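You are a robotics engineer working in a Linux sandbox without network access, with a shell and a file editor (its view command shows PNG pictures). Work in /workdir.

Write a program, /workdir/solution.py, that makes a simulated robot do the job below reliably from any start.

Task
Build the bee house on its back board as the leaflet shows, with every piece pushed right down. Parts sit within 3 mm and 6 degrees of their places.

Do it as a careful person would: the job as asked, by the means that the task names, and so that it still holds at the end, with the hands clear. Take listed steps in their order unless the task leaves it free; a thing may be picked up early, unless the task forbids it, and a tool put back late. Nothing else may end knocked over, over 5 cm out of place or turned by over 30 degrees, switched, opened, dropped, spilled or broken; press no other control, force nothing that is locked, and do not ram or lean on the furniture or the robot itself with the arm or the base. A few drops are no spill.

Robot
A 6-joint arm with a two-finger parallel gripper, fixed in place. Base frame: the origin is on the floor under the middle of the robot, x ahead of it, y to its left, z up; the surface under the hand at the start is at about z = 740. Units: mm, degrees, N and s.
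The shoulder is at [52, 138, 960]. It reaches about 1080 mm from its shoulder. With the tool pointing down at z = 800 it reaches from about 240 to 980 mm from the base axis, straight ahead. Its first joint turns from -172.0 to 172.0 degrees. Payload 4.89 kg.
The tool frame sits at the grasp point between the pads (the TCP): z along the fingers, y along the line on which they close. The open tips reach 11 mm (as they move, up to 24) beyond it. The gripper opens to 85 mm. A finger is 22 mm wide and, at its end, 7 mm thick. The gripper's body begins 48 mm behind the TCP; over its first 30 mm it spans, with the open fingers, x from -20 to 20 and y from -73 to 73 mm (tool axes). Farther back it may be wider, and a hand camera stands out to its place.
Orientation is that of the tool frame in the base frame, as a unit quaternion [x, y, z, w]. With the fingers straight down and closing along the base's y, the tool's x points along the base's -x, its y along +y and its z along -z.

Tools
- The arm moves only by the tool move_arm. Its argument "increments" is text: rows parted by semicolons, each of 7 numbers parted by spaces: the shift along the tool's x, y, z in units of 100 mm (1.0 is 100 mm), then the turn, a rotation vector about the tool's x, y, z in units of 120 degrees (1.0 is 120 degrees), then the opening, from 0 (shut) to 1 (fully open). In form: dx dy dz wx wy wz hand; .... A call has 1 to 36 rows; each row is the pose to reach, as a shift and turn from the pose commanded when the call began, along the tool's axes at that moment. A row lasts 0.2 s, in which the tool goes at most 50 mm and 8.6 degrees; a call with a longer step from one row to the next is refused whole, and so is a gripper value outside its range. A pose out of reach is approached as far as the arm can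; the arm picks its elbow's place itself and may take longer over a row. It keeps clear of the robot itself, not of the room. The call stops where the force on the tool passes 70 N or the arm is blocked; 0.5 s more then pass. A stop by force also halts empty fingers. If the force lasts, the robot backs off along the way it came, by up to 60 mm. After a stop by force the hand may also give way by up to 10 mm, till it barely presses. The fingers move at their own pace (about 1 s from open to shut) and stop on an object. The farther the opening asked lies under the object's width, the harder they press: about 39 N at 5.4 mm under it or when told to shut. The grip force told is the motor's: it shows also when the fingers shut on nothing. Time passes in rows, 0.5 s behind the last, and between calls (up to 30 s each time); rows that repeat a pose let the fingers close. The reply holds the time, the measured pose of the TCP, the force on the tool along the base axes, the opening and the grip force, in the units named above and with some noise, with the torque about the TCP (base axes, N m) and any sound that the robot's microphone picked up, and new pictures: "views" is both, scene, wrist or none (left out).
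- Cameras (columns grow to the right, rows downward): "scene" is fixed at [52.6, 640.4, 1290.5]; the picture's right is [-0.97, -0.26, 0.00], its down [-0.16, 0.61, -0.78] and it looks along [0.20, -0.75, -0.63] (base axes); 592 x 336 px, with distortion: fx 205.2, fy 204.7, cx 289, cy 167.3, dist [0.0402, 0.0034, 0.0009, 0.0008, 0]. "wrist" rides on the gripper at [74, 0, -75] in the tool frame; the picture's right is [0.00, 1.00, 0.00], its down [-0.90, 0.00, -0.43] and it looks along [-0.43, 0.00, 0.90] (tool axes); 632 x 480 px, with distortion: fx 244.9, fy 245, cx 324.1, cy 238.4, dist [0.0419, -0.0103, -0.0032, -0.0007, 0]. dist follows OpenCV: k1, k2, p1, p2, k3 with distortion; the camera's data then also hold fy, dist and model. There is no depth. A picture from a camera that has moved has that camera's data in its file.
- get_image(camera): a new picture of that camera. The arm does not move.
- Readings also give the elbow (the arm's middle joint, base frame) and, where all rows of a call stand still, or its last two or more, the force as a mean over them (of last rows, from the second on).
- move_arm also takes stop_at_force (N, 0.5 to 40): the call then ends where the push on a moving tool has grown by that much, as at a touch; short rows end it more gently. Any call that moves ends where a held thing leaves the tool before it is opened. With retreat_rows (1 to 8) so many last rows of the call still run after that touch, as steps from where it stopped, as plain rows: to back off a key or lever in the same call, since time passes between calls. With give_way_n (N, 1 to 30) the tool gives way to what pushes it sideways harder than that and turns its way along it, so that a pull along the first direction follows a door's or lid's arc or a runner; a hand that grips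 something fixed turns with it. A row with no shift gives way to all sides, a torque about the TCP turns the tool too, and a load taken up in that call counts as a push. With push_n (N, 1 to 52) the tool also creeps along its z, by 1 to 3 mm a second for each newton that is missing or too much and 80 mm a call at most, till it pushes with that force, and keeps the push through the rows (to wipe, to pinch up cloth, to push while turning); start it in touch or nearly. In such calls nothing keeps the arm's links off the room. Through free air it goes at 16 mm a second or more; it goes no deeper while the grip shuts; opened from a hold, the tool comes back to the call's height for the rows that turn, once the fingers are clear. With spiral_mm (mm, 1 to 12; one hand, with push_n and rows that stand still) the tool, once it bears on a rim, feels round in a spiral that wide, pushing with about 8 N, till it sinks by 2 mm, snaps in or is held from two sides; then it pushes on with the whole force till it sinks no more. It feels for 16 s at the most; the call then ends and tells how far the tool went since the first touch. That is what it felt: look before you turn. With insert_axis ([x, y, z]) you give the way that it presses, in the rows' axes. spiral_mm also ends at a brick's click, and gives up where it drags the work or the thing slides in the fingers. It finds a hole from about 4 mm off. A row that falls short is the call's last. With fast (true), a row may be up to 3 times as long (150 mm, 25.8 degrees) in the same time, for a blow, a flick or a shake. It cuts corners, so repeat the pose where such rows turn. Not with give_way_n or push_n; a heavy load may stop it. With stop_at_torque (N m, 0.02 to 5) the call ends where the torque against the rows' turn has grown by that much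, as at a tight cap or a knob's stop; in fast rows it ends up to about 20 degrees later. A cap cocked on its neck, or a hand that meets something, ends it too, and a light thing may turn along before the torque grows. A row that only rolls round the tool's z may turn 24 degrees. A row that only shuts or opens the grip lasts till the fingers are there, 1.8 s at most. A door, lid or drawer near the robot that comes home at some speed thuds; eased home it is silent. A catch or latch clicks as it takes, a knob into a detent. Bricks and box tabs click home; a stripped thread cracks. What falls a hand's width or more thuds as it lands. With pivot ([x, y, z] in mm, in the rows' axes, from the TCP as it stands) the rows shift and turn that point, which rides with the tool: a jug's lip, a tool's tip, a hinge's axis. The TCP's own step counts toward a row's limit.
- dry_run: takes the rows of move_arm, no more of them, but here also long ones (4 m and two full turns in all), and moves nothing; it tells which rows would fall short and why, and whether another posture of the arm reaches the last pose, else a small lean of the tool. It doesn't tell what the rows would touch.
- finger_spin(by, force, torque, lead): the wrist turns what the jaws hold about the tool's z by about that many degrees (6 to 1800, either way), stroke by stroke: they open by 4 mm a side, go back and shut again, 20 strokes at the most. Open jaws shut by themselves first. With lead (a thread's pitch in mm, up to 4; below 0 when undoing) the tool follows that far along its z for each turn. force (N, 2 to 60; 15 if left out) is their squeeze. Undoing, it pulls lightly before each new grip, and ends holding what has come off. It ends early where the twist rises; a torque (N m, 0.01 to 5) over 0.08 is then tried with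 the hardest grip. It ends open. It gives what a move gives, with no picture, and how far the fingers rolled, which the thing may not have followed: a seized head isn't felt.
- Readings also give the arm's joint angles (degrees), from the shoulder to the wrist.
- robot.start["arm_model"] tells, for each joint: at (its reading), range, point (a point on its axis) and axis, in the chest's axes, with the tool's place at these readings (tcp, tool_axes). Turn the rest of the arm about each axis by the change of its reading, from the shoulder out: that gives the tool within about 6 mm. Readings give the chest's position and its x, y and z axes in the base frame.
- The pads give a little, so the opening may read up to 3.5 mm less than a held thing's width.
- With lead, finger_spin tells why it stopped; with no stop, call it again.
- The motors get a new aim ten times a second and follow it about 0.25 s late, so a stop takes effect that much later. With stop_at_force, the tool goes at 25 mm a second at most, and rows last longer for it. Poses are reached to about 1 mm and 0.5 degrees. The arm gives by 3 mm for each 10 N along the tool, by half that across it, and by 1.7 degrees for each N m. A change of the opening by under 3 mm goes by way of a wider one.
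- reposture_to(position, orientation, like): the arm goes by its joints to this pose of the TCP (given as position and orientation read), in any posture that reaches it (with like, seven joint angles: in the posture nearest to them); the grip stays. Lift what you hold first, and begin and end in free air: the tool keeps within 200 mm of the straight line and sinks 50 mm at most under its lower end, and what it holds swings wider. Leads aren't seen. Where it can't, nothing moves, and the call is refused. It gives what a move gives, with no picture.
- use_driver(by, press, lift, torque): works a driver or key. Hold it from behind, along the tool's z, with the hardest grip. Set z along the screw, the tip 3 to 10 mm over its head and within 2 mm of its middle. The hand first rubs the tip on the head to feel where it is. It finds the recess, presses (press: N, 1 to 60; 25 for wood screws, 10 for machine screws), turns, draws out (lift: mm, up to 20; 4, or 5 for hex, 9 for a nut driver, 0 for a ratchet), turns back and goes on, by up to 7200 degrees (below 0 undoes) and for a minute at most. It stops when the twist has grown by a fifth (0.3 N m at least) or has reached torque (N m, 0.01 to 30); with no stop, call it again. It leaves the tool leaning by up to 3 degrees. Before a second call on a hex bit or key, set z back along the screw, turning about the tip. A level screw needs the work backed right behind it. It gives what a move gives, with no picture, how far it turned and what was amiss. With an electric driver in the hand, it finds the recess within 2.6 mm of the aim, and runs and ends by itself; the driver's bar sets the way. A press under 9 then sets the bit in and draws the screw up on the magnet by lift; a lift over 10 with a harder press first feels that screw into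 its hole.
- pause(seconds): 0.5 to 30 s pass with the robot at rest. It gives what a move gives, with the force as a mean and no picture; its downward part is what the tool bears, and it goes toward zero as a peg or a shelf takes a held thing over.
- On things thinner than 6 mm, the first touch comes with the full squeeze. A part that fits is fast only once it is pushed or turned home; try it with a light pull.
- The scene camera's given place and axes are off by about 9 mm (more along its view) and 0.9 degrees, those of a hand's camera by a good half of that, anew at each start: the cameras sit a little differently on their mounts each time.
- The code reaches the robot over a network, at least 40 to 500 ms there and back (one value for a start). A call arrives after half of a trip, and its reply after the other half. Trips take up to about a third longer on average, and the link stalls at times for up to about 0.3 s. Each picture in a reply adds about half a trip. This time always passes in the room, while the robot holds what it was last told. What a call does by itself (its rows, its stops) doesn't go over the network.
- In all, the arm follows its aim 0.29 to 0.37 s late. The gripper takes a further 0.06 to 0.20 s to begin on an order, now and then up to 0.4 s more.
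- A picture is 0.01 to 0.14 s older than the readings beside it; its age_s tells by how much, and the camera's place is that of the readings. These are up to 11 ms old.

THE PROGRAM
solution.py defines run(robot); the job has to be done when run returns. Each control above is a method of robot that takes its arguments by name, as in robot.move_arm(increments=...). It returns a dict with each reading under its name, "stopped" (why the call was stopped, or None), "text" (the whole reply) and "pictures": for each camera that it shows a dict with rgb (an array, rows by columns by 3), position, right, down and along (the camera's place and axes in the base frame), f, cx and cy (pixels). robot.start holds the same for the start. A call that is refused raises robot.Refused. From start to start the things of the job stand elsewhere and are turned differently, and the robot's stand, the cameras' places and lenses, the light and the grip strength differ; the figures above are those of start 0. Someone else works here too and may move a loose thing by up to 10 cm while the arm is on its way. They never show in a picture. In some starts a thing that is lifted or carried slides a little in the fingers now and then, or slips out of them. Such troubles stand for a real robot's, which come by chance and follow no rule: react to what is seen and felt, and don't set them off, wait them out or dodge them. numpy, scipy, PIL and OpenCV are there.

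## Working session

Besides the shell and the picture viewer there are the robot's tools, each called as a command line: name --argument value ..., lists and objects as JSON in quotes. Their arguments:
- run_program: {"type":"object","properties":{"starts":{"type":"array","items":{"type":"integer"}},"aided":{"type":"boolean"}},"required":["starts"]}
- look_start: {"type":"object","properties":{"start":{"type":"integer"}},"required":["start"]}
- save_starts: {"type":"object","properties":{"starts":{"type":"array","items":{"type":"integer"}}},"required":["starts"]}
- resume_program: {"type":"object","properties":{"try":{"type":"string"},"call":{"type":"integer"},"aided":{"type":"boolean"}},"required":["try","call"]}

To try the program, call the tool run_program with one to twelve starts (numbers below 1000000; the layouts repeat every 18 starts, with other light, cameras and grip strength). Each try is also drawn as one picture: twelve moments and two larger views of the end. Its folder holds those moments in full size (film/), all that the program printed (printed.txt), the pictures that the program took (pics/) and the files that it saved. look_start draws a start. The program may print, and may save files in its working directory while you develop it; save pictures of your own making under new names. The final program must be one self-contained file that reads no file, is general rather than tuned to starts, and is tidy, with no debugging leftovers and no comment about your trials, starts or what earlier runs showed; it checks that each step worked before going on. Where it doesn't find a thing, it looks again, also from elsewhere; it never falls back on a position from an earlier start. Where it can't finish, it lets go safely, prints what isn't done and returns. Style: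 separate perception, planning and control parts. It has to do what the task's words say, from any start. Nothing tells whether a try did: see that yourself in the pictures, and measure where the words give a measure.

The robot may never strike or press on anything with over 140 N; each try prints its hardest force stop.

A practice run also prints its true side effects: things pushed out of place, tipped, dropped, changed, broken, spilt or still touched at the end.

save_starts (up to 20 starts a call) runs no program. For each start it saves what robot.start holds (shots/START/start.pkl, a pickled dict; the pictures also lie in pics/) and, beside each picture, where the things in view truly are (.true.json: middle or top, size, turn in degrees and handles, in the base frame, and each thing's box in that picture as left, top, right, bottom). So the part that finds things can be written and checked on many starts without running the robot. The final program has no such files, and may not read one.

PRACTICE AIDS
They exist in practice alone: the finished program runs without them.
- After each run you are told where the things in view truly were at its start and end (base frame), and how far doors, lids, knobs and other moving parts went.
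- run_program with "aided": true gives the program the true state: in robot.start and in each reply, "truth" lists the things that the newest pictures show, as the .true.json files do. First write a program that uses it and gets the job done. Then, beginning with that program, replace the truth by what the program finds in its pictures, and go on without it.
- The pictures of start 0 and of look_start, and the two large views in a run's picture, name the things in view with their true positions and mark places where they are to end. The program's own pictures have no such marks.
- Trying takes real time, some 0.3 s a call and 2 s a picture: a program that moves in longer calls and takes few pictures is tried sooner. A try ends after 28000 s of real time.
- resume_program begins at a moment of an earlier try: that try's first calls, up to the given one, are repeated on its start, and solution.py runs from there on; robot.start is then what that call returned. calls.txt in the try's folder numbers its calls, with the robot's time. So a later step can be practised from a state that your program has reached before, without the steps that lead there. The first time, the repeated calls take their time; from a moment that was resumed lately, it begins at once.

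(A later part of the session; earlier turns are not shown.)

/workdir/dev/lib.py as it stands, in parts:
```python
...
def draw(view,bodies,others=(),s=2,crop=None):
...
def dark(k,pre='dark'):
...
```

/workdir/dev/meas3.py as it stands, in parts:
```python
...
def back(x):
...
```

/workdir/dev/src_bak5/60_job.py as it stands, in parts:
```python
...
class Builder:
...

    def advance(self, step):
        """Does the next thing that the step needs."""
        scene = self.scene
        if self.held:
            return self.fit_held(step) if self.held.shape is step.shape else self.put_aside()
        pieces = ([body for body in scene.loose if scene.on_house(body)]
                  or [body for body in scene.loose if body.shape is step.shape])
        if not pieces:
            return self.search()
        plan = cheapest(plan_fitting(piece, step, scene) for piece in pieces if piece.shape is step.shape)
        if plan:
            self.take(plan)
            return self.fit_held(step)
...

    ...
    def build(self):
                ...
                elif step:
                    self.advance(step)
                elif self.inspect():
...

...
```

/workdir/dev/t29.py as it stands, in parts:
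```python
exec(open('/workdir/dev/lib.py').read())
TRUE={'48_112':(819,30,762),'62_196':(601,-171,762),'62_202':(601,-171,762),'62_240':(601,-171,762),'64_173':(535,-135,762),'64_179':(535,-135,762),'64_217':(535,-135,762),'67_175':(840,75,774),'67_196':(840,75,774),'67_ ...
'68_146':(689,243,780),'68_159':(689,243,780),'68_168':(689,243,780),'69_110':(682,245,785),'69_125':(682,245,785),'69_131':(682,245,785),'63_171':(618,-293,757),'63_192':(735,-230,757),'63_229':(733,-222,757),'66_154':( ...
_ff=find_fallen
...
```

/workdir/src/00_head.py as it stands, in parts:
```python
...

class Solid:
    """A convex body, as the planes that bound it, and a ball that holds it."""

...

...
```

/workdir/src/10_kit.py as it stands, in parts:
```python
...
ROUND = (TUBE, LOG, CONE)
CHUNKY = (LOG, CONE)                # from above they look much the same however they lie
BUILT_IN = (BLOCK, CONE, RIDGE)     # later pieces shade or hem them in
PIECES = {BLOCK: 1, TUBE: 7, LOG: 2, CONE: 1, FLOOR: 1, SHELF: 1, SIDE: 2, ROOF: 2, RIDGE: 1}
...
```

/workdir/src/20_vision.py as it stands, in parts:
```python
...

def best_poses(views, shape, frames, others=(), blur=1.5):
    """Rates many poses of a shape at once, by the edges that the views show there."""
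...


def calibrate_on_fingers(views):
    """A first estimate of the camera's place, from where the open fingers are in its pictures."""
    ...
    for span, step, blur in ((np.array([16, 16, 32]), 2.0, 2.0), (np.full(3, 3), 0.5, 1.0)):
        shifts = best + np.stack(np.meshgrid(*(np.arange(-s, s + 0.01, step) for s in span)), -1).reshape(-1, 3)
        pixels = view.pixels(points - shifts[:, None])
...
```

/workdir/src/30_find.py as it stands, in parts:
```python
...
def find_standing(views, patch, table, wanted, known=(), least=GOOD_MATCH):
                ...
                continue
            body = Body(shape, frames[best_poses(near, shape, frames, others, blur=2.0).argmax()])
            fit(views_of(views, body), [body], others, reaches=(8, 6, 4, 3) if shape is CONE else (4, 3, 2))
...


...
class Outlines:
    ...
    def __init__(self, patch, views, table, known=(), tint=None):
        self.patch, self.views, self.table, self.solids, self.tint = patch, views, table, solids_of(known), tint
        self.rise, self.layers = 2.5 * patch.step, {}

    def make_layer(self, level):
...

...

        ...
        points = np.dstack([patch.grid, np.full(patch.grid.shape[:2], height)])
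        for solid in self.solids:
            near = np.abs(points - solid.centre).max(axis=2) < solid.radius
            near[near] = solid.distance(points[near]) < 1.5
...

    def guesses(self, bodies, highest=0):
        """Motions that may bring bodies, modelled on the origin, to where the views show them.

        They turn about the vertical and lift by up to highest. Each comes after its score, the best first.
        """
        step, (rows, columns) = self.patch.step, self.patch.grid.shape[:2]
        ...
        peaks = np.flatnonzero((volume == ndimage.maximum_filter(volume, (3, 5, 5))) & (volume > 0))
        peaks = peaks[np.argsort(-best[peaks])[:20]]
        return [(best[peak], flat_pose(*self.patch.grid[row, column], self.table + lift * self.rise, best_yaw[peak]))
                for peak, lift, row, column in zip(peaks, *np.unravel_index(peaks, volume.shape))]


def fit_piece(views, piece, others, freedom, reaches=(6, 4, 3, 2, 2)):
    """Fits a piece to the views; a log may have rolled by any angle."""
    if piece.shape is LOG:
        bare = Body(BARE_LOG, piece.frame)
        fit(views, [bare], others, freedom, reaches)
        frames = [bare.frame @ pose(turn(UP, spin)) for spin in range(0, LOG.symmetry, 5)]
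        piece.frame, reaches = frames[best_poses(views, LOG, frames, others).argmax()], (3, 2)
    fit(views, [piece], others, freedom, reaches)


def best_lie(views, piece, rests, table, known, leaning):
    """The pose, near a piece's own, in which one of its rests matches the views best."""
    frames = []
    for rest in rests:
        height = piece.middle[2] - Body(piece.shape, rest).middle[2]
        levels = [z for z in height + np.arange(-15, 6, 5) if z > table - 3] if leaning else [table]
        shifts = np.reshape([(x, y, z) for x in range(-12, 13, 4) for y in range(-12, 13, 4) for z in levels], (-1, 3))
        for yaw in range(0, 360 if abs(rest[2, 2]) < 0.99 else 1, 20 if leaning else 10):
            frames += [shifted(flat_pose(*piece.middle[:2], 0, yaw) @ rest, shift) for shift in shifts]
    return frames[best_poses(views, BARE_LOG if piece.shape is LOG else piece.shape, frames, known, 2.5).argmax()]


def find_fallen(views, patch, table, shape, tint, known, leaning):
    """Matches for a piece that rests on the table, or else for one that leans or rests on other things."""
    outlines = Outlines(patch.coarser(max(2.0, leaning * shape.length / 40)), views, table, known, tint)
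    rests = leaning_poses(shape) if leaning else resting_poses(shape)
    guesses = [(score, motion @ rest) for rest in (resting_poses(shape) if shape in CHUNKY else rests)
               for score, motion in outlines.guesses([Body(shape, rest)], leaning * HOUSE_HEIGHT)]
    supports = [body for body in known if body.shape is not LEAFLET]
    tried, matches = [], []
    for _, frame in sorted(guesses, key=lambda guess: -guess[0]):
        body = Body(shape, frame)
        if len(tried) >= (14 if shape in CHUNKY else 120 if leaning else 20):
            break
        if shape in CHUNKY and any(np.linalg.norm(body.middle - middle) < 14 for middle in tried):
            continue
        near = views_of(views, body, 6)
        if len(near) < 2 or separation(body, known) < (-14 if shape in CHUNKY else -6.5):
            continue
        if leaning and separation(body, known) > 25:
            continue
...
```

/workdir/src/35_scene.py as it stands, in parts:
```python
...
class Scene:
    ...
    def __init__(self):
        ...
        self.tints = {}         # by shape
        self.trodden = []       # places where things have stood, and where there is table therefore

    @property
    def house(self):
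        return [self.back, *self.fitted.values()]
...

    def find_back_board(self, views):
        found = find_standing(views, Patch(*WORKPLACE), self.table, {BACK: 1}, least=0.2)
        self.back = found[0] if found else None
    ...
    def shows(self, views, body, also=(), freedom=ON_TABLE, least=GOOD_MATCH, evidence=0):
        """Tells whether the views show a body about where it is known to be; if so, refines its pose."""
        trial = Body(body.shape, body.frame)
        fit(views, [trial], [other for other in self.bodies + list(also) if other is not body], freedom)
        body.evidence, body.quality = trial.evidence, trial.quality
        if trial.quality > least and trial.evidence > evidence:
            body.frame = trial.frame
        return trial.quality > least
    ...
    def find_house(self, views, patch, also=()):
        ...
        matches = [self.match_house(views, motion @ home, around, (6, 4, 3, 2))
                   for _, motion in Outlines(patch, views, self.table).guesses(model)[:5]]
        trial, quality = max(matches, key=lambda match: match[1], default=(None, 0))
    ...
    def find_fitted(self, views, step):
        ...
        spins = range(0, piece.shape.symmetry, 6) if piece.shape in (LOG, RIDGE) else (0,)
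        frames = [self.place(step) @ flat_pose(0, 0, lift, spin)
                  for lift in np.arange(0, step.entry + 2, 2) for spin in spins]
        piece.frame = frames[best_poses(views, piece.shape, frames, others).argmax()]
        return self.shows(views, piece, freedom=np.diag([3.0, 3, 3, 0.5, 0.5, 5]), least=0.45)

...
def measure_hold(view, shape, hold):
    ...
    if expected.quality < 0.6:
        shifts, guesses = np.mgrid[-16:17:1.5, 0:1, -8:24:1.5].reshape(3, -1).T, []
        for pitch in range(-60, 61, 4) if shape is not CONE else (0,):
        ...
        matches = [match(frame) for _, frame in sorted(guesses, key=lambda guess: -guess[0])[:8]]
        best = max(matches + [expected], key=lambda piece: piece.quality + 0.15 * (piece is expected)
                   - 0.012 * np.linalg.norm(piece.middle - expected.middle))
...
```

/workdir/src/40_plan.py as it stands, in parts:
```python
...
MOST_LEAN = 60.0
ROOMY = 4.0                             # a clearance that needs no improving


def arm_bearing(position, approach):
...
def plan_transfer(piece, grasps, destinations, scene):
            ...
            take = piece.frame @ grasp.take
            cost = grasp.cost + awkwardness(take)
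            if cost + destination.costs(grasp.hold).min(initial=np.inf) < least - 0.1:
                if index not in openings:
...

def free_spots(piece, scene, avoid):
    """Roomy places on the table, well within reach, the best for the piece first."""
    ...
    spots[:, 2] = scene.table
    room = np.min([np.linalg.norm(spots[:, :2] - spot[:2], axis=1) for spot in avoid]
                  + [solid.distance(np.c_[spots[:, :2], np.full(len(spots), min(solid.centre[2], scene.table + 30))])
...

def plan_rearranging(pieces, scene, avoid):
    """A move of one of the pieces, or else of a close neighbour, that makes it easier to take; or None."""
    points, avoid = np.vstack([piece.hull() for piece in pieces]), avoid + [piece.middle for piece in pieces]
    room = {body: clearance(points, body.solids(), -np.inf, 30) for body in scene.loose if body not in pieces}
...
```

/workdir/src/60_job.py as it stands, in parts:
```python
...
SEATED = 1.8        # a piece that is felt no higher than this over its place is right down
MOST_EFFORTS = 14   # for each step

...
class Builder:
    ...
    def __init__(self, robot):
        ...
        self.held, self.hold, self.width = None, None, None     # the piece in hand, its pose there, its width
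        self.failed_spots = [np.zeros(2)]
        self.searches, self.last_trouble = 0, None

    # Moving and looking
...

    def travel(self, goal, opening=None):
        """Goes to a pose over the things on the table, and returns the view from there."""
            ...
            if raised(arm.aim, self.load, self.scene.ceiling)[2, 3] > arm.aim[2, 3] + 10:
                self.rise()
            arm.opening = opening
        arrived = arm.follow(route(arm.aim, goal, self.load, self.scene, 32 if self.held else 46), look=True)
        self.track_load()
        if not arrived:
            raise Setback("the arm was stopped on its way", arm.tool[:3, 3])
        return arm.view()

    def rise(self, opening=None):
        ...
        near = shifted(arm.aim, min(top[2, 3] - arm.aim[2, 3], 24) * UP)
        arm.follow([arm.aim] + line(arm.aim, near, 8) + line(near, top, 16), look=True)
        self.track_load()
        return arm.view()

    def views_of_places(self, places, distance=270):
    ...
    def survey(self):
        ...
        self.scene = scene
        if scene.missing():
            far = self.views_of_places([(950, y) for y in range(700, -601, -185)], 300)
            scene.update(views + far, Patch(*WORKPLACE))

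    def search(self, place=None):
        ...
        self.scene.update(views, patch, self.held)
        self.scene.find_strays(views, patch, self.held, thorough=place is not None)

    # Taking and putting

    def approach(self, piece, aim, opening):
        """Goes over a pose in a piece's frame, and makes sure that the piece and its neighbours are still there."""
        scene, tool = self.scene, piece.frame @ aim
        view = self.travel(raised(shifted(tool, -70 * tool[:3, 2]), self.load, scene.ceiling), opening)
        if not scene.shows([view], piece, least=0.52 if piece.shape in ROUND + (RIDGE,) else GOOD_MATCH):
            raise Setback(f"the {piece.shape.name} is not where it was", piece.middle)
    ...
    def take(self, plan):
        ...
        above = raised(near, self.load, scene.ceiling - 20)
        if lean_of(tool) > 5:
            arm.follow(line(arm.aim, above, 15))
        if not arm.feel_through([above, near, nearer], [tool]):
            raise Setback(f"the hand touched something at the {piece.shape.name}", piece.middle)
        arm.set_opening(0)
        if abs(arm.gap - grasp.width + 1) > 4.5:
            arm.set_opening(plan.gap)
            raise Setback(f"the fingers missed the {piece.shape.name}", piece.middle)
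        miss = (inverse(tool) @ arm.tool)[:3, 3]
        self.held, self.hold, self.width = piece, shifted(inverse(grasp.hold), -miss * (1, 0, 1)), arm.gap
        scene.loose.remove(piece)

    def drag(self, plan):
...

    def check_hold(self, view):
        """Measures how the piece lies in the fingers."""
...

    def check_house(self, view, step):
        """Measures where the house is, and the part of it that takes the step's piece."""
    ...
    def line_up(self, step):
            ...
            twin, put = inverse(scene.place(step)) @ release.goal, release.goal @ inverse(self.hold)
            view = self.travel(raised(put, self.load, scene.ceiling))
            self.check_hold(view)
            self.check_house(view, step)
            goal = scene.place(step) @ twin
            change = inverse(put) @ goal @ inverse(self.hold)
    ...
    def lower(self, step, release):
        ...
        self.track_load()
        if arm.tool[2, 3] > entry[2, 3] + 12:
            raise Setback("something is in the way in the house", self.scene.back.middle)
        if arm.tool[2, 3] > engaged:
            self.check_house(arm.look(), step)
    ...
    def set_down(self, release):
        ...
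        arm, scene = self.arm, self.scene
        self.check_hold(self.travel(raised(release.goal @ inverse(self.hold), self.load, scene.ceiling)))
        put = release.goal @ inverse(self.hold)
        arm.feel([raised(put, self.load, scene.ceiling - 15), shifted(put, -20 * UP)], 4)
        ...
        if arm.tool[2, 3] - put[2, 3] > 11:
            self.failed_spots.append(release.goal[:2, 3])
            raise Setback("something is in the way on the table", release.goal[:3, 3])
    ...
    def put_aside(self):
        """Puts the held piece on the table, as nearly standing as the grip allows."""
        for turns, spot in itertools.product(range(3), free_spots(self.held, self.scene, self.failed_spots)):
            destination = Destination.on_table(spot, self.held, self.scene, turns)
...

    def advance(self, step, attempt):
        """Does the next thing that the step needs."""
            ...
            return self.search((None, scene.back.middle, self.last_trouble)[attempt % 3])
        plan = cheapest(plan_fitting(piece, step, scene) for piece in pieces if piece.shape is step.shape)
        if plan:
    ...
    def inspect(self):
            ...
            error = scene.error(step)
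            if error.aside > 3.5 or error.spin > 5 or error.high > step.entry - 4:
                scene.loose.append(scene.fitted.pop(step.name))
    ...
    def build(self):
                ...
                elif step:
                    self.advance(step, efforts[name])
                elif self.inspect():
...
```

View /workdir/dev/a.png

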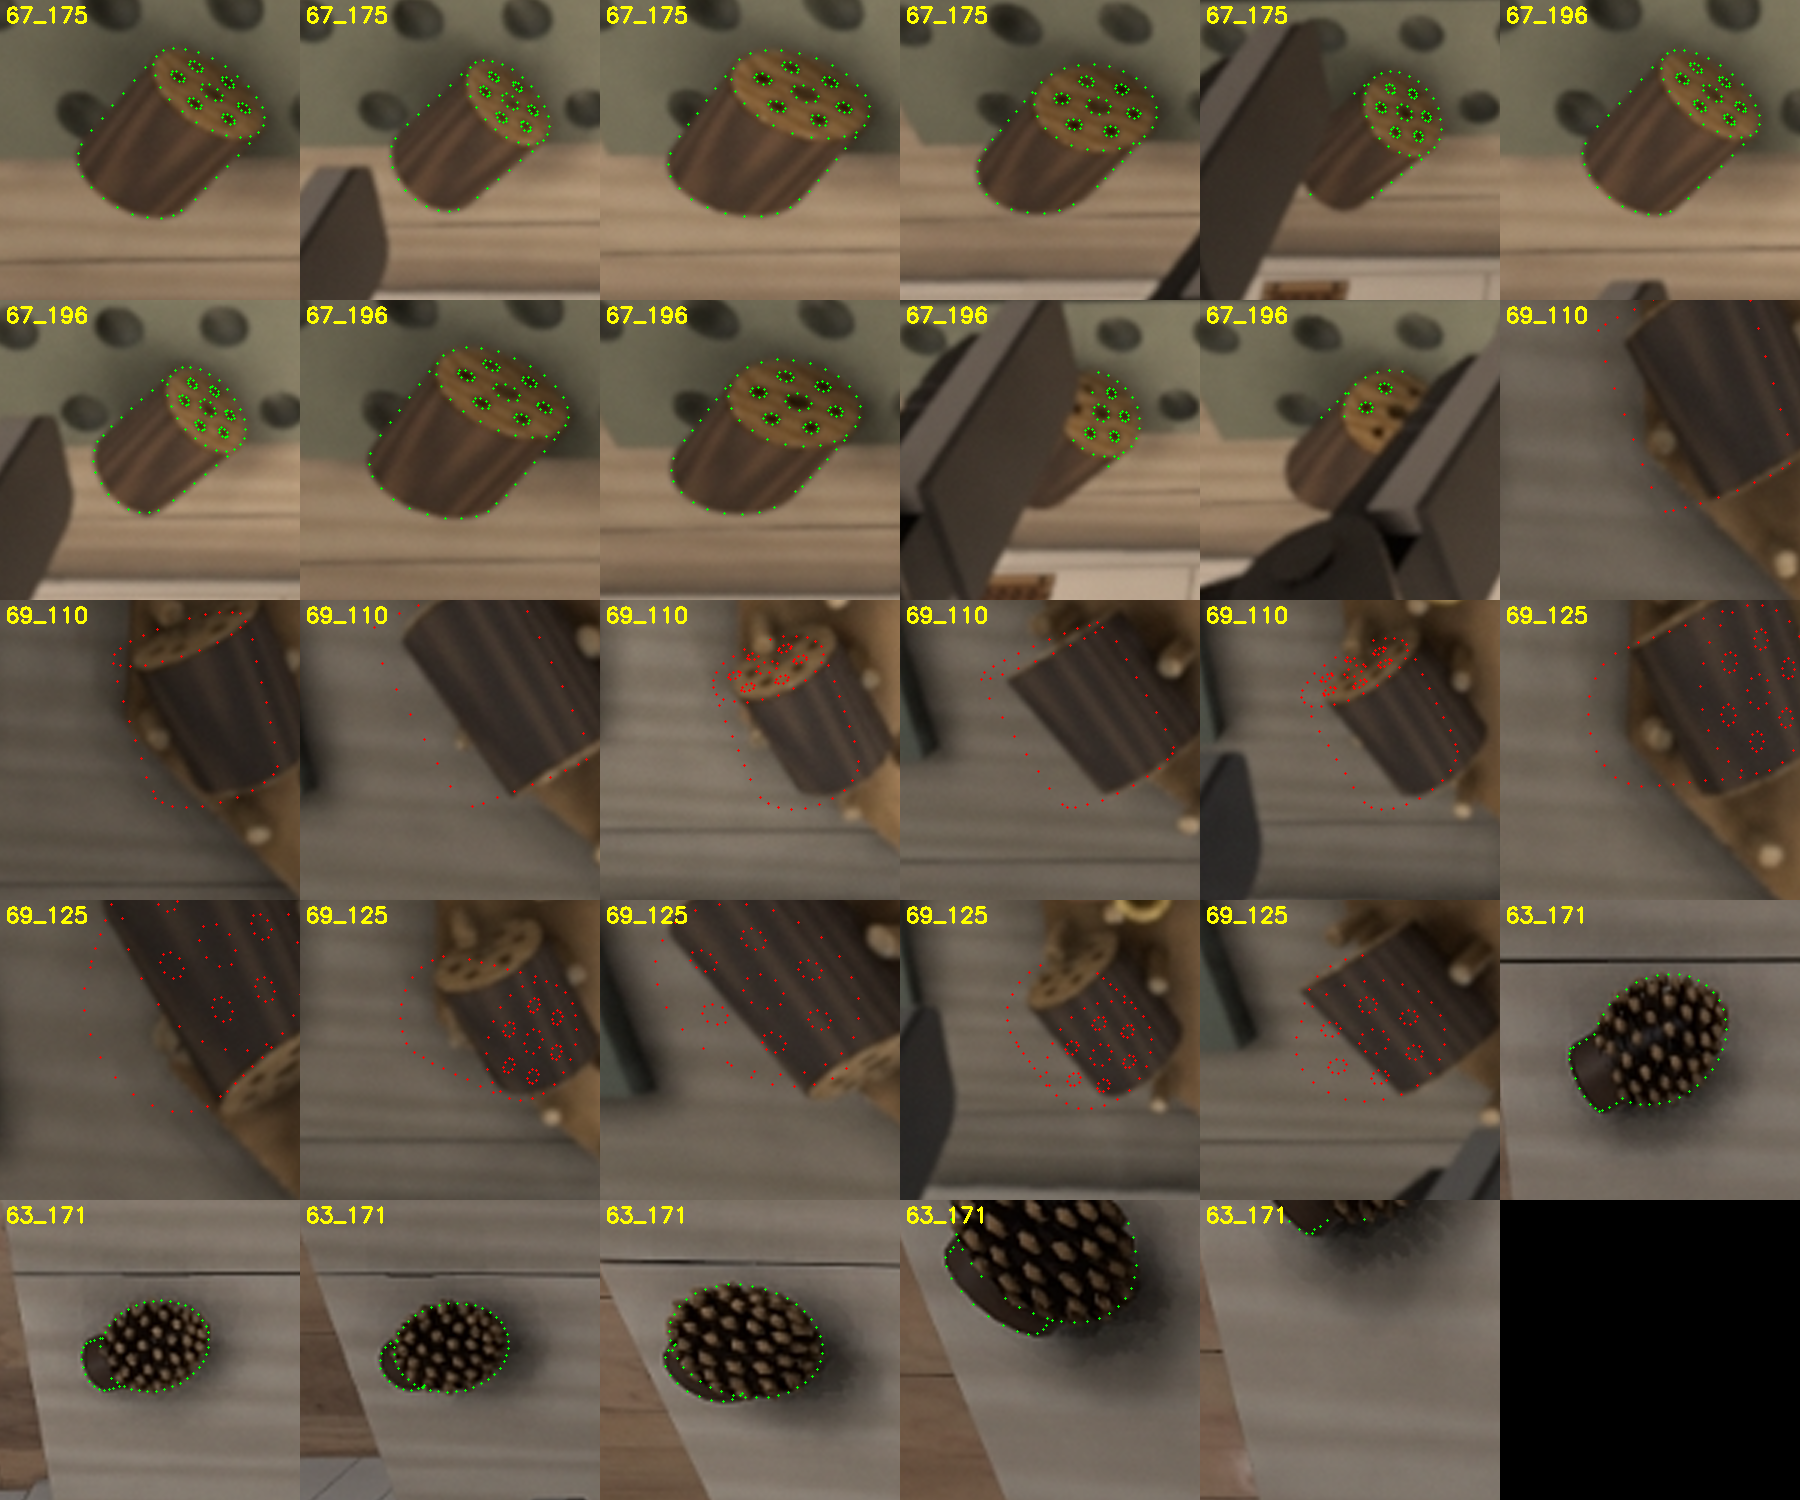

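```bash
cd /workdir && sed -i 's/peaks = peaks\[np.argsort(-best\[peaks\])\[:20\]\]/peaks = peaks[np.argsort(-best[peaks])[:count]]/; s/def guesses(self, bodies, highest=0):/def guesses(self, bodies, count, highest=0):/' src/30_find.py && sed -i 's/\.guesses(model)\[:5\]/.guesses(model, 5)/' src/35_scene.py && sed -i 's/(682,245,785)/(664,268,785)/g; s/(840,75,774)/(832,84,774)/g' dev/t29.py && cat > dev/t31.py <<'EOF'
NOMAIN=1
exec(open('/workdir/dev/t29.py').read())
for k in sys.argv[1:]:
    sc,V,place,held=dark(k)
    patch=Patch(*WORKPLACE) if place is None else Patch.around(place,230)
    shape=LOG if LOG in sc.missing(held and Body(LOG,np.eye(4))) else CONE
    known=sc.bodies
    o=Outlines(patch.coarser(2.0),V,sc.table,sc.bodies,sc.tints.get(shape))
    t=time.time()
    G=sorted([(score,Body(shape,m@rest)) for rest in resting_poses(shape) for score,m in o.guesses([Body(shape,rest)],1500,73)],key=lambda g:-g[0])
    C=[]
    for s,b in G:
        if len(C)>=100: break
        if any(np.linalg.norm(b.middle-c.middle)<14 for c in C): continue
        sep=separation(b,known)
        if sep<-14 or (sep>20 and b.hull()[:,2].min()>sc.table+15): continue
        C.append(b)
    t1=time.time()-t;t=time.time();S=[]
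    for b in C:
        near=views_of(V,b,3)
        shifts=np.mgrid[-8:9:4,-8:9:4,-12:1:6].reshape(3,-1).T
        frames=[shifted(about(b.middle,turn(UP,yaw))@b.frame,sh) for yaw in range(0,180 if shape is LOG else 360,30) for sh in shifts]
        S.append(best_poses(near,BARE_LOG if shape is LOG else shape,frames,known,2.5).max() if len(near)>1 else 0)
    S=np.array(S);rank=np.argsort(np.argsort(-S))
    print(k,'%.0f %.0f'%(t1,time.time()-t),[(i,int(rank[i]),float(S[i].round(2))) for i,b in enumerate(C) if np.linalg.norm(b.middle-TRUE[k])<20],np.sort(S)[::-1][:4],flush=True)
EOF
python3 dev/t31.py 67_175 67_196 69_110 69_125 69_131 68_146 > /tmp/a.txt & python3 dev/t31.py 68_159 68_168 66_132 48_112 62_240 63_171 > /tmp/b.txt; wait; cat /tmp/a.txt /tmp/b.txt
```

```text
67_175 8 9 [(23, 2, 0.43), (62, 0, 0.48)] [0.48 0.43 0.43 0.39]
67_196 8 10 [(49, 3, 0.42), (86, 1, 0.5)] [0.51 0.5  0.45 0.42]
69_110 9 10 [(0, 1, 0.5), (56, 32, 0.3), (90, 17, 0.34), (95, 5, 0.42)] [0.58 0.5  0.46 0.44]
69_125 12 13 [(28, 23, 0.36), (49, 10, 0.4)] [0.5  0.48 0.47 0.47]
69_131 11 11 [(0, 5, 0.42), (74, 39, 0.32)] [0.51 0.5  0.46 0.44]
68_146 8 9 [(0, 0, 0.56), (97, 11, 0.39)] [0.56 0.45 0.44 0.43]
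68_159 8 10 [(2, 1, 0.47), (27, 2, 0.46)] [0.53 0.47 0.46 0.43]
68_168 8 10 [(0, 1, 0.51), (38, 0, 0.53)] [0.53 0.51 0.42 0.42]
66_132 9 9 [(0, 0, 0.63), (34, 36, 0.36)] [0.63 0.49 0.46 0.46]
48_112 11 13 [(2, 0, 0.55), (11, 1, 0.5)] [0.55 0.5  0.42 0.4 ]
62_240 10 10 [(0, 1, 0.52), (4, 0, 0.58)] [0.58 0.52 0.47 0.43]
63_171 8 24 [(0, 0, 0.73)] [0.73 0.65 0.59 0.47]
```

```bash
cd /workdir && python3 - <<'EOF'
p='src/00_head.py';s=open(p).read()
s=s.replace('''class Solid:
''','''def lattice(xs, ys, zs):
    return np.array(list(itertools.product(xs, ys, zs)), float)


class Solid:
''')
open(p,'w').write(s)
p='src/20_vision.py';s=open(p).read()
a=s.index('def best_poses');b=s.index('def calibrate_on_fingers')
s=s[:a]+'''# A pose, and how well it matches some views.
Guess = collections.namedtuple("Guess", "score frame")


def best_first(guesses):
    return sorted(guesses, key=lambda guess: -guess.score)


def best_pose(views, shape, frames, others=(), shifts=np.zeros((1, 3)), blur=1.5):
    """Of these poses of a shape, each with each of the shifts, the one at which the views show most edges."""
    solids, guesses, middle = solids_of(others), [], shifts.mean(axis=0)
    for frame in frames:
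        body, sums, count = Body(shape, shifted(frame, middle)), np.zeros(len(shifts)), 0
        for view in views:
            points, tangents, weights, _ = visible_edges(view, body, solids + body.solids()[:4])
            if len(points):
                _, normals = image_normals(view, points, tangents)
                sums += view.edge_strength(view.project(points + shifts[:, None] - middle), normals, blur) @ weights
                count += weights.sum()
        guesses.append(Guess(sums.max() / max(count, 12), shifted(frame, shifts[sums.argmax()])))
    return best_first(guesses)[0]


'''+s[b:]
s=s.replace("np.stack(np.meshgrid(*(np.arange(-s, s + 0.01, step) for s in span)), -1).reshape(-1, 3)","lattice(*(np.arange(-each, each + 0.01, step) for each in span))")
open(p,'w').write(s)

p='src/30_find.py';s=open(p).read()
s=s.replace("frames[best_poses(near, shape, frames, others, blur=2.0).argmax()]","best_pose(near, shape, frames, others, blur=2.0).frame")
s=s.replace('''        They turn about the vertical and lift by up to highest. Each comes after its score, the best first.
''','''        They turn about the vertical and lift by up to highest. The best comes first.
''')
s=s.replace('''        return [(best[peak], flat_pose(*self.patch.grid[row, column], self.table + lift * self.rise, best_yaw[peak]))
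                for peak, lift, row, column in zip(peaks, *np.unravel_index(peaks, volume.shape))]
''','''        return [Guess(best[peak], flat_pose(*self.patch.grid[v, u], self.table + lift * self.rise, best_yaw[peak]))
                for peak, lift, v, u in zip(peaks, *np.unravel_index(peaks, volume.shape))]
''')
a=s.index('def fit_piece')
s=s[:a]+'''def fit_piece(views, piece, others, freedom, reaches=(6, 4, 3, 2, 2)):
    """Fits a piece to the views; a log may have rolled by any angle."""
    if piece.shape is LOG:
        bare = Body(BARE_LOG, piece.frame)
        fit(views, [bare], others, freedom, reaches)
        frames = [bare.frame @ pose(turn(UP, spin)) for spin in range(0, LOG.symmetry, 5)]
        piece.frame, reaches = best_pose(views, LOG, frames, others).frame, (3, 2)
    fit(views, [piece], others, freedom, reaches)


def is_supported(body, table, known, play):
    """Tells whether a body might rest on the table or on the known things, and does not cut into them."""
    height, supports = body.hull()[:, 2].min() - table, [other for other in known if other.shape is not LEAFLET]
    return separation(body, known) > -play and (abs(height) < play or height > 0 and separation(body, supports) < 20)


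def slender_guesses(outlines, shape, leaning):
    """Likely poses of a piece whose outline tells how it lies."""
    guesses = [Guess(score, motion @ rest) for rest in (leaning_poses(shape) if leaning else resting_poses(shape)[1:])
               for score, motion in outlines.guesses([Body(shape, rest)], 20, leaning * HOUSE_HEIGHT)]
    bodies = (Body(shape, guess.frame) for guess in best_first(guesses))
    bodies = (body for body in bodies if is_supported(body, outlines.table, outlines.known, 6.5)
              and not (leaning and separation(body, outlines.known) > 25))
    return [body.frame for body in itertools.islice(bodies, 120 if leaning else 20)]


def chunky_guesses(outlines, shape, leaning):
    """Likely poses of a log or the cone: its outline tells where it is, and the single views how it lies."""
    def turned(body, rests, step, count):
        middles = [Body(shape, rest).middle[2] if leaning else body.middle[2] - outlines.table for rest in rests]
        frames = [flat_pose(*body.middle - middle * UP, yaw) @ rest for rest, middle in zip(rests, middles)
                  for yaw in range(0, 360 if abs(rest[2, 2]) < 0.99 else 1, step)]
        return best_pose(views_of(outlines.views, body, count), BARE_LOG if shape is LOG else shape, frames,
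                         outlines.known, lattice(*[range(-8, 9, 4)] * 2, (-10, -5, 0, 5) if leaning else (0,)), 2.5)

    rests, bodies = resting_poses(shape), []
    guesses = [Guess(score, motion @ rest) for rest in rests
               for score, motion in outlines.guesses([Body(shape, rest)], 1500, leaning * HOUSE_HEIGHT)]
    for body in (Body(shape, guess.frame) for guess in best_first(guesses)):
        if (len(bodies) < (100 if leaning else 30) and all(np.linalg.norm(body.middle - b.middle) > 14 for b in bodies)
                and is_supported(body, outlines.table, outlines.known, 14)):
            bodies.append(body)
    guesses = best_first(turned(body, rests, 30, 3) for body in bodies)[:14]
    return [turned(Body(shape, guess.frame), leaning_poses(shape) if leaning else rests, 20, 4).frame
            for guess in guesses]


def find_fallen(views, patch, table, shape, tint, known, leaning):
    """Matches for a piece that rests on the table, or else for one that leans or rests on other things."""
    outlines = Outlines(patch.coarser(max(2.0, leaning * shape.length / 40)), views, table, known, tint)
    matches = []
    for frame in (chunky_guesses if shape in (LOG, CONE) else slender_guesses)(outlines, shape, leaning):
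        body = Body(shape, frame)
        near = views_of(views, body, 6)
        fit_piece(near, body, known, ANY_POSE if leaning or shape is CONE and frame[2, 2] < 0.9 else ON_TABLE)
        seen = tint_of(near, body, known)
        if len(near) > 1 and seen is not None and body.evidence > 50 and is_supported(body, table, known, 4.5):
            body.quality -= 5 / body.evidence + (0 if tint is None else 0.8 * max(np.linalg.norm(seen - tint) - 0.08, 0))
            matches.append(body)
    return [body for body in matches if body.quality > GOOD_MATCH]


def find_leaflet(views, back, table):
    """The leaflet, which leans somewhere behind the back board, or None."""
    lean = pose(turn((0, 1, 0), LEAFLET_LEAN) @ turn(UP, -90))
    guess = Guess(0, flat_pose(*(back.middle[:2] + (250, -100)), table) @ lean)
    near = views_of(views, Body(LEAFLET, guess.frame), 6)
    for spans, steps, blur in (((180, 300, 4), (4, 8, 2), 3.0), ((6, 12, 2), (1.5, 2, 0.5), 1.5)):
        xs, ys, yaws = (np.arange(-span, span + 0.01, step) for span, step in zip(spans, steps))
        frames = [about(guess.frame[:3, 3], turn(UP, yaw)) @ guess.frame for yaw in yaws]
        guess = best_pose(near, LEAFLET, frames, (), lattice(xs, ys, (0,)), blur)
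    return Body(LEAFLET, guess.frame) if guess.score > 0.1 else None
'''
s=s.replace('''        self.patch, self.views, self.table, self.solids, self.tint = patch, views, table, solids_of(known), tint
''','''        self.patch, self.views, self.table, self.known, self.tint = patch, views, table, known, tint
''').replace("        for solid in self.solids:\n            near = np.abs(points","        for solid in solids_of(self.known):\n            near = np.abs(points")
open(p,'w').write(s)

p='src/10_kit.py';s=open(p).read()
s=s.replace('''CHUNKY = (LOG, CONE)                # from above they look much the same however they lie
''','')
open(p,'w').write(s)

p='src/35_scene.py';s=open(p).read()
s=s.replace('''        frames = [self.place(step) @ flat_pose(0, 0, lift, spin)
                  for lift in np.arange(0, step.entry + 2, 2) for spin in spins]
        piece.frame = frames[best_poses(views, piece.shape, frames, others).argmax()]
''','''        frames = [self.place(step) @ pose(turn(UP, spin)) for spin in spins]
        lifts = np.arange(0, step.entry + 2, 2)[:, None] * UP
        piece.frame = best_pose(views, piece.shape, frames, others, lifts).frame
''')
a=s.index('        shifts, guesses = np.mgrid');b=s.index('        best = max(matches + [expected]')
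s=s[:a]+'''        shifts = lattice(np.arange(-16, 17, 1.5), (0,), np.arange(-8, 24, 1.5)) @ view.tool[:3, :3].T
        guesses = [best_pose([view], shape, [view.tool @ about(12 * UP, turn((0, 1, 0), pitch)) @ hold], (), shifts)
                   for pitch in ((0,) if shape is CONE else range(-60, 61, 4))]
        matches = [match(guess.frame) for guess in best_first(guesses)[:8]]
'''+s[b:]
s=s.replace('''        trial = Body(body.shape, body.frame)
        fit(views, [trial], [other for other in self.bodies + list(also) if other is not body], freedom)
''','''        trial = Body(body.shape, body.frame)
        others = [other for other in self.bodies + list(also) if other is not body]
        if fit(views, [trial], others, freedom) <= least and body.shape is LOG:
            fit_piece(views, trial, others, freedom)
''')
open(p,'w').write(s)
EOF
grep -n "best_poses" src/*.py; python3 dev/t29.py 48_112 62_196 64_173 67_175 68_146 69_110 69_125 > /tmp/a.txt & python3 dev/t29.py 63_171 63_192 63_229 66_154 66_132 67_196 69_131 > /tmp/b.txt; wait; cat /tmp/a.txt /tmp/b.txt
```

```text
   leaning False 11s 3 [([819.0, 30.0, 762.0], 90, 0.86, 346), ([651.0, -127.0, 762.0], 90, 0.43, 105), ([649.0, -251.0, 762.0], 90, 0.41, 71)]
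48_112 12s missing {} [('drilled log', [819.0, 30.0, 762.0], 90, np.float64(0.86), 346)] (819, 30, 762)
   leaning False 10s 5 [([601.0, -171.0, 762.0], 90, 0.91, 268), ([481.0, -186.0, 762.0], 90, 0.46, 55), ([481.0, 79.0, 762.0], 90, 0.4, 64)]
62_196 12s missing {} [('drilled log', [601.0, -171.0, 762.0], 90, np.float64(0.91), 268)] (601, -171, 762)
   leaning False 11s 3 [([536.0, -134.0, 762.0], 90, 0.96, 499), ([381.0, -230.0, 762.0], 90, 0.41, 52)]
64_173 12s missing {} [('drilled log', [536.0, -134.0, 762.0], 90, np.float64(0.96), 499)] (535, -135, 762)
   leaning False 16s 0 []
   leaning True 64s 4 [([832.0, 84.0, 774.0], 91, 0.96, 554), ([552.0, 473.0, 818.0], 45, 0.42, 50)]
67_175 82s missing {} [('drilled log', [832.0, 84.0, 774.0], 91, np.float64(0.96), 554)] (832, 84, 774)
   leaning False 15s 0 []
   leaning True 93s 4 [([689.0, 245.0, 780.0], 91, 0.79, 275), ([834.0, 465.0, 785.0], 89, 0.41, 75)]
68_146 111s missing {} [('drilled log', [689.0, 245.0, 780.0], 91, np.float64(0.79), 275)] (689, 243, 780)
   leaning False 18s 5 [([466.0, 120.0, 762.0], 90, 0.51, 75), ([466.0, 72.0, 762.0], 90, 0.5, 62), ([466.0, 163.0, 762.0], 90, 0.47, 86)]
   leaning True 78s 0 []
69_110 99s missing {'drilled log': 1} [] (664, 268, 785)
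   leaning False 14s 0 []
   leaning True 64s 1 [([663.0, 268.0, 783.0], 87, 0.62, 337)]
69_125 80s missing {} [('drilled log', [663.0, 268.0, 783.0], 87, np.float64(0.62), 337)] (664, 268, 785)
   leaning False 10s 3 [([616.0, -294.0, 758.0], 77, 0.81, 255)]
63_171 11s missing {} [('pine cone', [616.0, -294.0, 758.0], 77, np.float64(0.81), 255)] (618, -293, 757)
   leaning False 10s 2 [([736.0, -231.0, 757.0], 78, 0.86, 294)]
63_192 10s missing {} [('pine cone', [736.0, -231.0, 757.0], 78, np.float64(0.86), 294)] (735, -230, 757)
   leaning False 10s 3 [([733.0, -224.0, 757.0], 98, 0.89, 319)]
63_229 10s missing {} [('pine cone', [733.0, -224.0, 757.0], 98, np.float64(0.89), 319)] (733, -222, 757)
   leaning False 15s 0 []
   leaning True 113s 0 []
66_154 130s missing {'pine cone': 1} [] (441, 195, 757)
   leaning False 22s 0 []
   leaning True 73s 3 [([725.0, 32.0, 778.0], 0, 0.98, 597), ([677.0, 308.0, 790.0], 92, 0.43, 150)]
66_132 97s missing {} [('drilled log', [725.0, 32.0, 778.0], 0, np.float64(0.98), 597)] (730, 25, 777)
   leaning False 26s 0 []
   leaning True 68s 2 [([832.0, 84.0, 773.0], 91, 0.96, 553)]
67_196 97s missing {} [('drilled log', [832.0, 84.0, 773.0], 91, np.float64(0.96), 553)] (832, 84, 774)
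   leaning False 19s 4 [([517.0, 446.0, 762.0], 90, 0.44, 81), ([466.0, 68.0, 762.0], 90, 0.43, 72), ([464.0, 485.0, 762.0], 90, 0.41, 61)]
   leaning True 77s 2 [([663.0, 268.0, 783.0], 88, 0.8, 327)]
69_131 98s missing {} [('drilled log', [663.0, 268.0, 783.0], 88, np.float64(0.8), 327)] (664, 268, 785)
```

```bash
cd /workdir && cat > dev/t31.py <<'EOF'
NOMAIN=1
exec(open('/workdir/dev/t29.py').read())
ims=[]
for k in sys.argv[1:]:
    sc,V,place,held=dark(k)
    patch=Patch.around(np.array(TRUE[k],float),70);shape=LOG
    sc.update(V,Patch.around(place,230));known=sc.bodies
    o=Outlines(patch.coarser(2.0),V,sc.table,sc.bodies,None)
    for f in chunky_guesses(o,shape,True):
        b=Body(shape,f)
        if np.linalg.norm(b.middle-TRUE[k])<25:
            near=views_of(V,b,6);m=b.middle;fit_piece(near,b,known,ANY_POSE);print(m,f[:3,2],b.middle,b.frame[:3,2],b.quality,b.evidence,separation(b,known))
            if np.linalg.norm(b.middle-TRUE[k])<6: bb=b
    for v in near:
        x,y=v.project(np.array(TRUE[k],float)).astype(int);x=min(max(x,50),582);y=min(max(y,50),430)
        im=draw(v,[bb],sc.bodies,s=3,crop=(x-50,x+50,y-50,y+50));cv2.putText(im,k,(5,22),0,0.7,(0,255,255),2);ims.append(im)
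mont(ims,6,'dev/a.png')
EOF
python3 dev/t31.py 69_110 69_125
```

```text
[666.   268.   777.27] [-0.48  0.84  0.26] [666.9  266.54 782.13] [-0.46  0.88  0.14] 0.3697964847363553 432.40000000000003 -2.790428465888624
[666.   270.   772.27] [-0.48  0.84  0.26] [668.05 269.57 771.39] [-0.48  0.86  0.18] 0.3644720496894411 402.50000000000006 -7.026151636893928
[668.   268.   777.27] [0.74 0.62 0.26] [663.05 267.84 782.27] [0.86 0.51 0.06] 0.7232888146911519 239.6 0.6797200370433529
[666.   270.   772.27] [-0.48  0.84  0.26] [668.05 269.57 771.39] [-0.48  0.86  0.18] 0.3644720496894411 402.50000000000006 -7.026151636893928
[662.   270.   797.27] [-0.5   0.87  0.  ] [659.27 270.05 802.63] [-0.48  0.88 -0.02] 0.34005602240896354 357.0 1.5334704682959455
[664.   266.   767.27] [ 0.48 -0.84  0.26] [662.68 266.02 766.12] [ 0.47 -0.83  0.29] 0.45577395577395574 162.8 -8.740961881794874
[664.   268.   777.27] [0.77 0.64 0.  ] [663.02 267.99 782.81] [0.86 0.51 0.05] 0.6597448828240879 337.09999999999997 1.3080401523164937
[662.   268.   782.27] [0.94 0.34 0.  ] [663.01 267.99 782.81] [0.86 0.51 0.05] 0.641946010086028 337.09999999999997 1.3109387863286202
[664.   268.   777.27] [0.77 0.64 0.  ] [663.02 267.99 782.81] [0.86 0.51 0.05] 0.6597448828240879 337.09999999999997 1.3080401523164937
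[664.   268.   777.27] [0.77 0.64 0.  ] [663.02 267.99 782.81] [0.86 0.51 0.05] 0.6597448828240879 337.09999999999997 1.3080401523164937
[664.   268.   777.27] [0.77 0.64 0.  ] [663.02 267.99 782.81] [0.86 0.51 0.05] 0.6597448828240879 337.09999999999997 1.3080401523164937
```

View /workdir/dev/a.png

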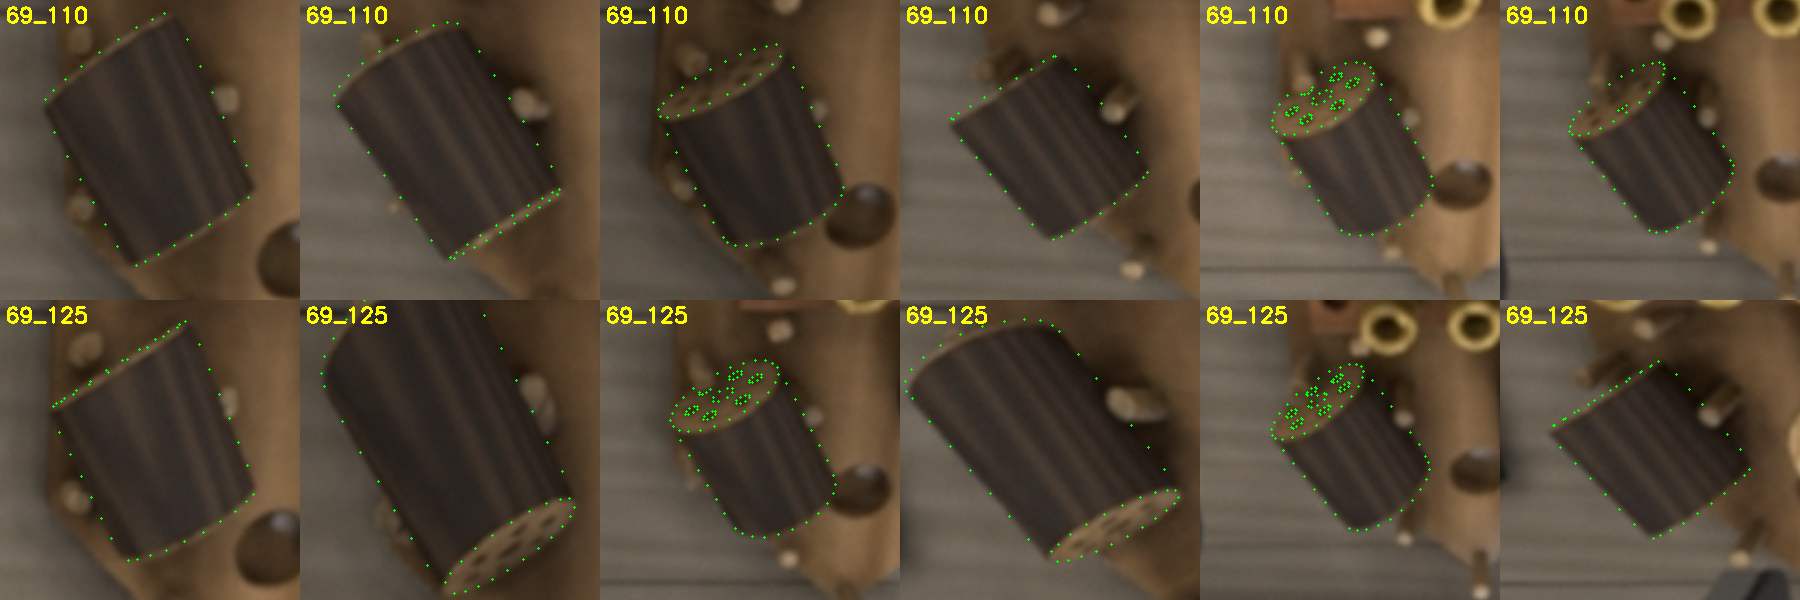

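```bash
cd /workdir && python3 - <<'EOF'
p='src/30_find.py';s=open(p).read()
s=s.replace('''    guesses = best_first(turned(body, rests, 30, 3) for body in bodies)[:14]
    return [turned(Body(shape, guess.frame), leaning_poses(shape) if leaning else rests, 20, 4).frame
            for guess in guesses]
''','''    guesses = best_first(turned(body, rests, 30, 3) for body in bodies)[:14]
    guesses = [turned(Body(shape, guess.frame), leaning_poses(shape) if leaning else rests, 20, 4) for guess in guesses]
    return [about(Body(shape, guess.frame).middle, turn(UP, yaw)) @ guess.frame
            for guess in guesses for yaw in (0, 90 if shape is LOG else 180)]
''')
open(p,'w').write(s)

p='src/35_scene.py';s=open(p).read()
s=s.replace('''        self.trodden = []       # places where things have stood, and where there is table therefore
''','''        self.trodden = []       # places where things have stood, and where there is table therefore
        self.bad_spots = []     # places where nothing could be put down
        self.bad_takes = []     # poses of the tool at which a piece could not be taken
''')
s=s.replace('''    def find_back_board(self, views):
''','''    def hiding_places(self):
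        """A few places that, between them, are near all that a lost piece may have fallen on."""
        places = []
        for body in self.bodies:
            if body.shape is not LEAFLET and all(np.linalg.norm(body.middle - place) > 140 for place in places):
                places.append(body.middle)
        return places

    def find_back_board(self, views):
''')
open(p,'w').write(s)

p='src/40_plan.py';s=open(p).read()
s=s.replace('''            cost = grasp.cost + awkwardness(take)
''','''            cost = grasp.cost + awkwardness(take) + 2 * sum(np.allclose(take, bad, atol=ALIKE) for bad in scene.bad_takes)
''').replace('''ROOMY = 4.0                             # a clearance that needs no improving
''','''ROOMY = 4.0                             # a clearance that needs no improving
ALIKE = np.array([0.3, 0.3, 0.3, 8])    # how far the columns of two like poses may differ
''')
s=s.replace('''def free_spots(piece, scene, avoid):''','''def free_spots(piece, scene, avoid=()):''')
s=s.replace('''    room = np.min([np.linalg.norm(spots[:, :2] - spot[:2], axis=1) for spot in avoid]''','''    room = np.min([np.linalg.norm(spots[:, :2] - spot[:2], axis=1) for spot in [*avoid, *scene.bad_spots]]''')
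s=s.replace('''def plan_rearranging(pieces, scene, avoid):''','''def plan_rearranging(pieces, scene):''')
s=s.replace('''for piece in pieces]), avoid + [piece.middle for piece in pieces]''','''for piece in pieces]), [piece.middle for piece in pieces]''')
open(p,'w').write(s)

p='src/60_job.py';s=open(p).read()
s=s.replace("MOST_EFFORTS = 14 ","MOST_EFFORTS = 24 ")
s=s.replace('''        self.failed_spots = [np.zeros(2)]
        self.searches, self.last_trouble = 0, None
''','''        self.searches, self.hunts, self.last_trouble = 0, 0, None
''')
s=s.replace(", self.failed_spots)",")").replace("self.failed_spots.append(","scene.bad_spots.append(")
s=s.replace('''    def travel(self, goal, opening=None):''','''    def check_hold(self):
        """Measures how the held piece lies in the fingers; returns the view that came with the last move."""
        self.track_load()
        view = self.arm.view()
        hold = measure_hold(view, self.held.shape, self.hold) if self.held else None
        if hold is not None:
            self.hold, self.held.frame = hold, view.tool @ hold
        return view

    def travel(self, goal, opening=None):''')
s=s.replace('''        arrived = arm.follow(route(arm.aim, goal, self.load, self.scene, 32 if self.held else 46), look=True)
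        self.track_load()
        if not arrived:
            raise Setback("the arm was stopped on its way", arm.tool[:3, 3])
        return arm.view()
''','''        if not arm.follow(route(arm.aim, goal, self.load, self.scene, 32 if self.held else 46), look=True):
            self.track_load()
            raise Setback("the arm was stopped on its way", arm.tool[:3, 3])
        return self.check_hold()
''')
s=s.replace('''line(near, top, 16), look=True)
        self.track_load()
        return arm.view()
''','''line(near, top, 16), look=True)
        return self.check_hold()
''')
a=s.index('    def check_hold(self, view):');b=s.index('    def check_house')
s=s[:a]+s[b:]
s=s.replace('''            view = self.travel(raised(put, self.load, scene.ceiling))
            self.check_hold(view)
            self.check_house(view, step)
''','''            self.check_house(self.travel(raised(put, self.load, scene.ceiling)), step)
''')
s=s.replace('''        self.check_hold(self.travel(raised(release.goal @ inverse(self.hold), self.load, scene.ceiling)))
''','''        self.travel(raised(release.goal @ inverse(self.hold), self.load, scene.ceiling))
''')
s=s.replace('''        if arm.tool[2, 3] > entry[2, 3] + 12:
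''','''        if arm.tool[2, 3] > entry[2, 3] + 12:
            self.rise()
''')
s=s.replace('''            scene.bad_spots.append(release.goal[:2, 3])
''','''            self.rise()
            scene.bad_spots.append(release.goal[:2, 3])
''')
s=s.replace('''        if scene.missing():
            far = self.views_of_places([(950, y) for y in range(700, -601, -185)], 300)
            scene.update(views + far, Patch(*WORKPLACE))
''','')
s=s.replace('''        self.scene.find_strays(views, patch, self.held, thorough=place is not None)
''','''        self.scene.find_strays(views, patch, self.held, thorough=place is not None)

    def hunt(self):
        """Looks for missing pieces, each time somewhere else."""
        places = [None, *self.scene.hiding_places()]
        places.insert(2, self.last_trouble)
        self.hunts += 1
        self.search(places[(self.hunts - 1) % len(places)])
''')
s=s.replace('''        if lean_of(tool) > 5:
            arm.follow(line(arm.aim, above, 15))
        if not arm.feel_through([above, near, nearer], [tool]):
            raise Setback(f"the hand touched something at the {piece.shape.name}", piece.middle)
        arm.set_opening(0)
        if abs(arm.gap - grasp.width + 1) > 4.5:
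            arm.set_opening(plan.gap)
            raise Setback(f"the fingers missed the {piece.shape.name}", piece.middle)
''','''        if lean_of(tool) > 5:
            arm.follow(line(arm.aim, above, 15))
        scene.loose.remove(piece)
        arrived = arm.feel_through([above, near, nearer], [tool])
        if arrived:
            arm.set_opening(0)
        if not arrived or abs(arm.gap - grasp.width + 1) > 4.5:
            arm.set_opening(plan.gap)
            scene.bad_takes.append(tool)
            raise Setback(f"the hand {'missed' if arrived else 'touched something at'} the {piece.shape.name}", piece.middle)
''').replace('''(1, 0, 1)), arm.gap
        scene.loose.remove(piece)
''','''(1, 0, 1)), arm.gap
''')
a=s.index('    def advance(');b=s.index('        plan = cheapest(plan_fitting')
s=s[:a]+'''    def advance(self, step):
        """Does the next thing that the step needs."""
        scene = self.scene
        in_the_way = [body for body in scene.loose if scene.in_the_way(body, step)]
        pieces = in_the_way or [body for body in scene.loose if body.shape is step.shape]
        if not scene.missing(self.held):
            self.hunts = 0
        elif self.hunts < 3 or not (pieces or self.held):
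            return self.hunt()
        if self.held:
            return self.fit_held(step) if self.held.shape is step.shape and not in_the_way else self.put_aside()
'''+s[b:]
s=s.replace("self.advance(step, efforts[name])","self.advance(step)")
s=s.replace("if error.aside > 3.5 or error.spin > 5 or error.high > step.entry - 4:","if error.aside > 3.5 or error.high > step.entry - 4 or step is steps[-1] and error.spin > 5:")
open(p,'w').write(s)
EOF
grep -n "failed_spots\|avoid" src/*.py; sed -n '/def advance/,/def inspect/p' src/60_job.py; awk 'length>120{print FILENAME": "FNR}' src/*.py
```

```text
src/40_plan.py:271:def free_spots(piece, scene, avoid=()):
src/40_plan.py:278:    room = np.min([np.linalg.norm(spots[:, :2] - spot[:2], axis=1) for spot in [*avoid, *scene.bad_spots]]
src/40_plan.py:293:def plan_staging(piece, scene, avoid):
src/40_plan.py:295:    spots = free_spots(piece, scene, avoid + [piece.middle])[:3]
src/40_plan.py:310:    points, avoid = np.vstack([piece.hull() for piece in pieces]), [piece.middle for piece in pieces]
src/40_plan.py:313:    return next(filter(None, (plan_staging(piece, scene, avoid) for piece in pieces + neighbours)), None)
    def advance(self, step):
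        """Does the next thing that the step needs."""
        scene = self.scene
        in_the_way = [body for body in scene.loose if scene.in_the_way(body, step)]
        pieces = in_the_way or [body for body in scene.loose if body.shape is step.shape]
        if not scene.missing(self.held):
            self.hunts = 0
        elif self.hunts < 3 or not (pieces or self.held):
            return self.hunt()
        if self.held:
            return self.fit_held(step) if self.held.shape is step.shape and not in_the_way else self.put_aside()
        plan = cheapest(plan_fitting(piece, step, scene) for piece in pieces if piece.shape is step.shape)
        if plan:
            self.take(plan)
            return self.fit_held(step)
        plan = plan_rearranging(pieces, scene)
        if plan:
            self.take(plan)
            return self.set_down(plan.release)
        plan = cheapest(plan_drag(piece, scene) for piece in pieces)
        return self.drag(plan) if plan else self.search(pieces[0].middle)

    def inspect(self):
src/30_find.py: 330
src/40_plan.py: 247
src/60_job.py: 159
```

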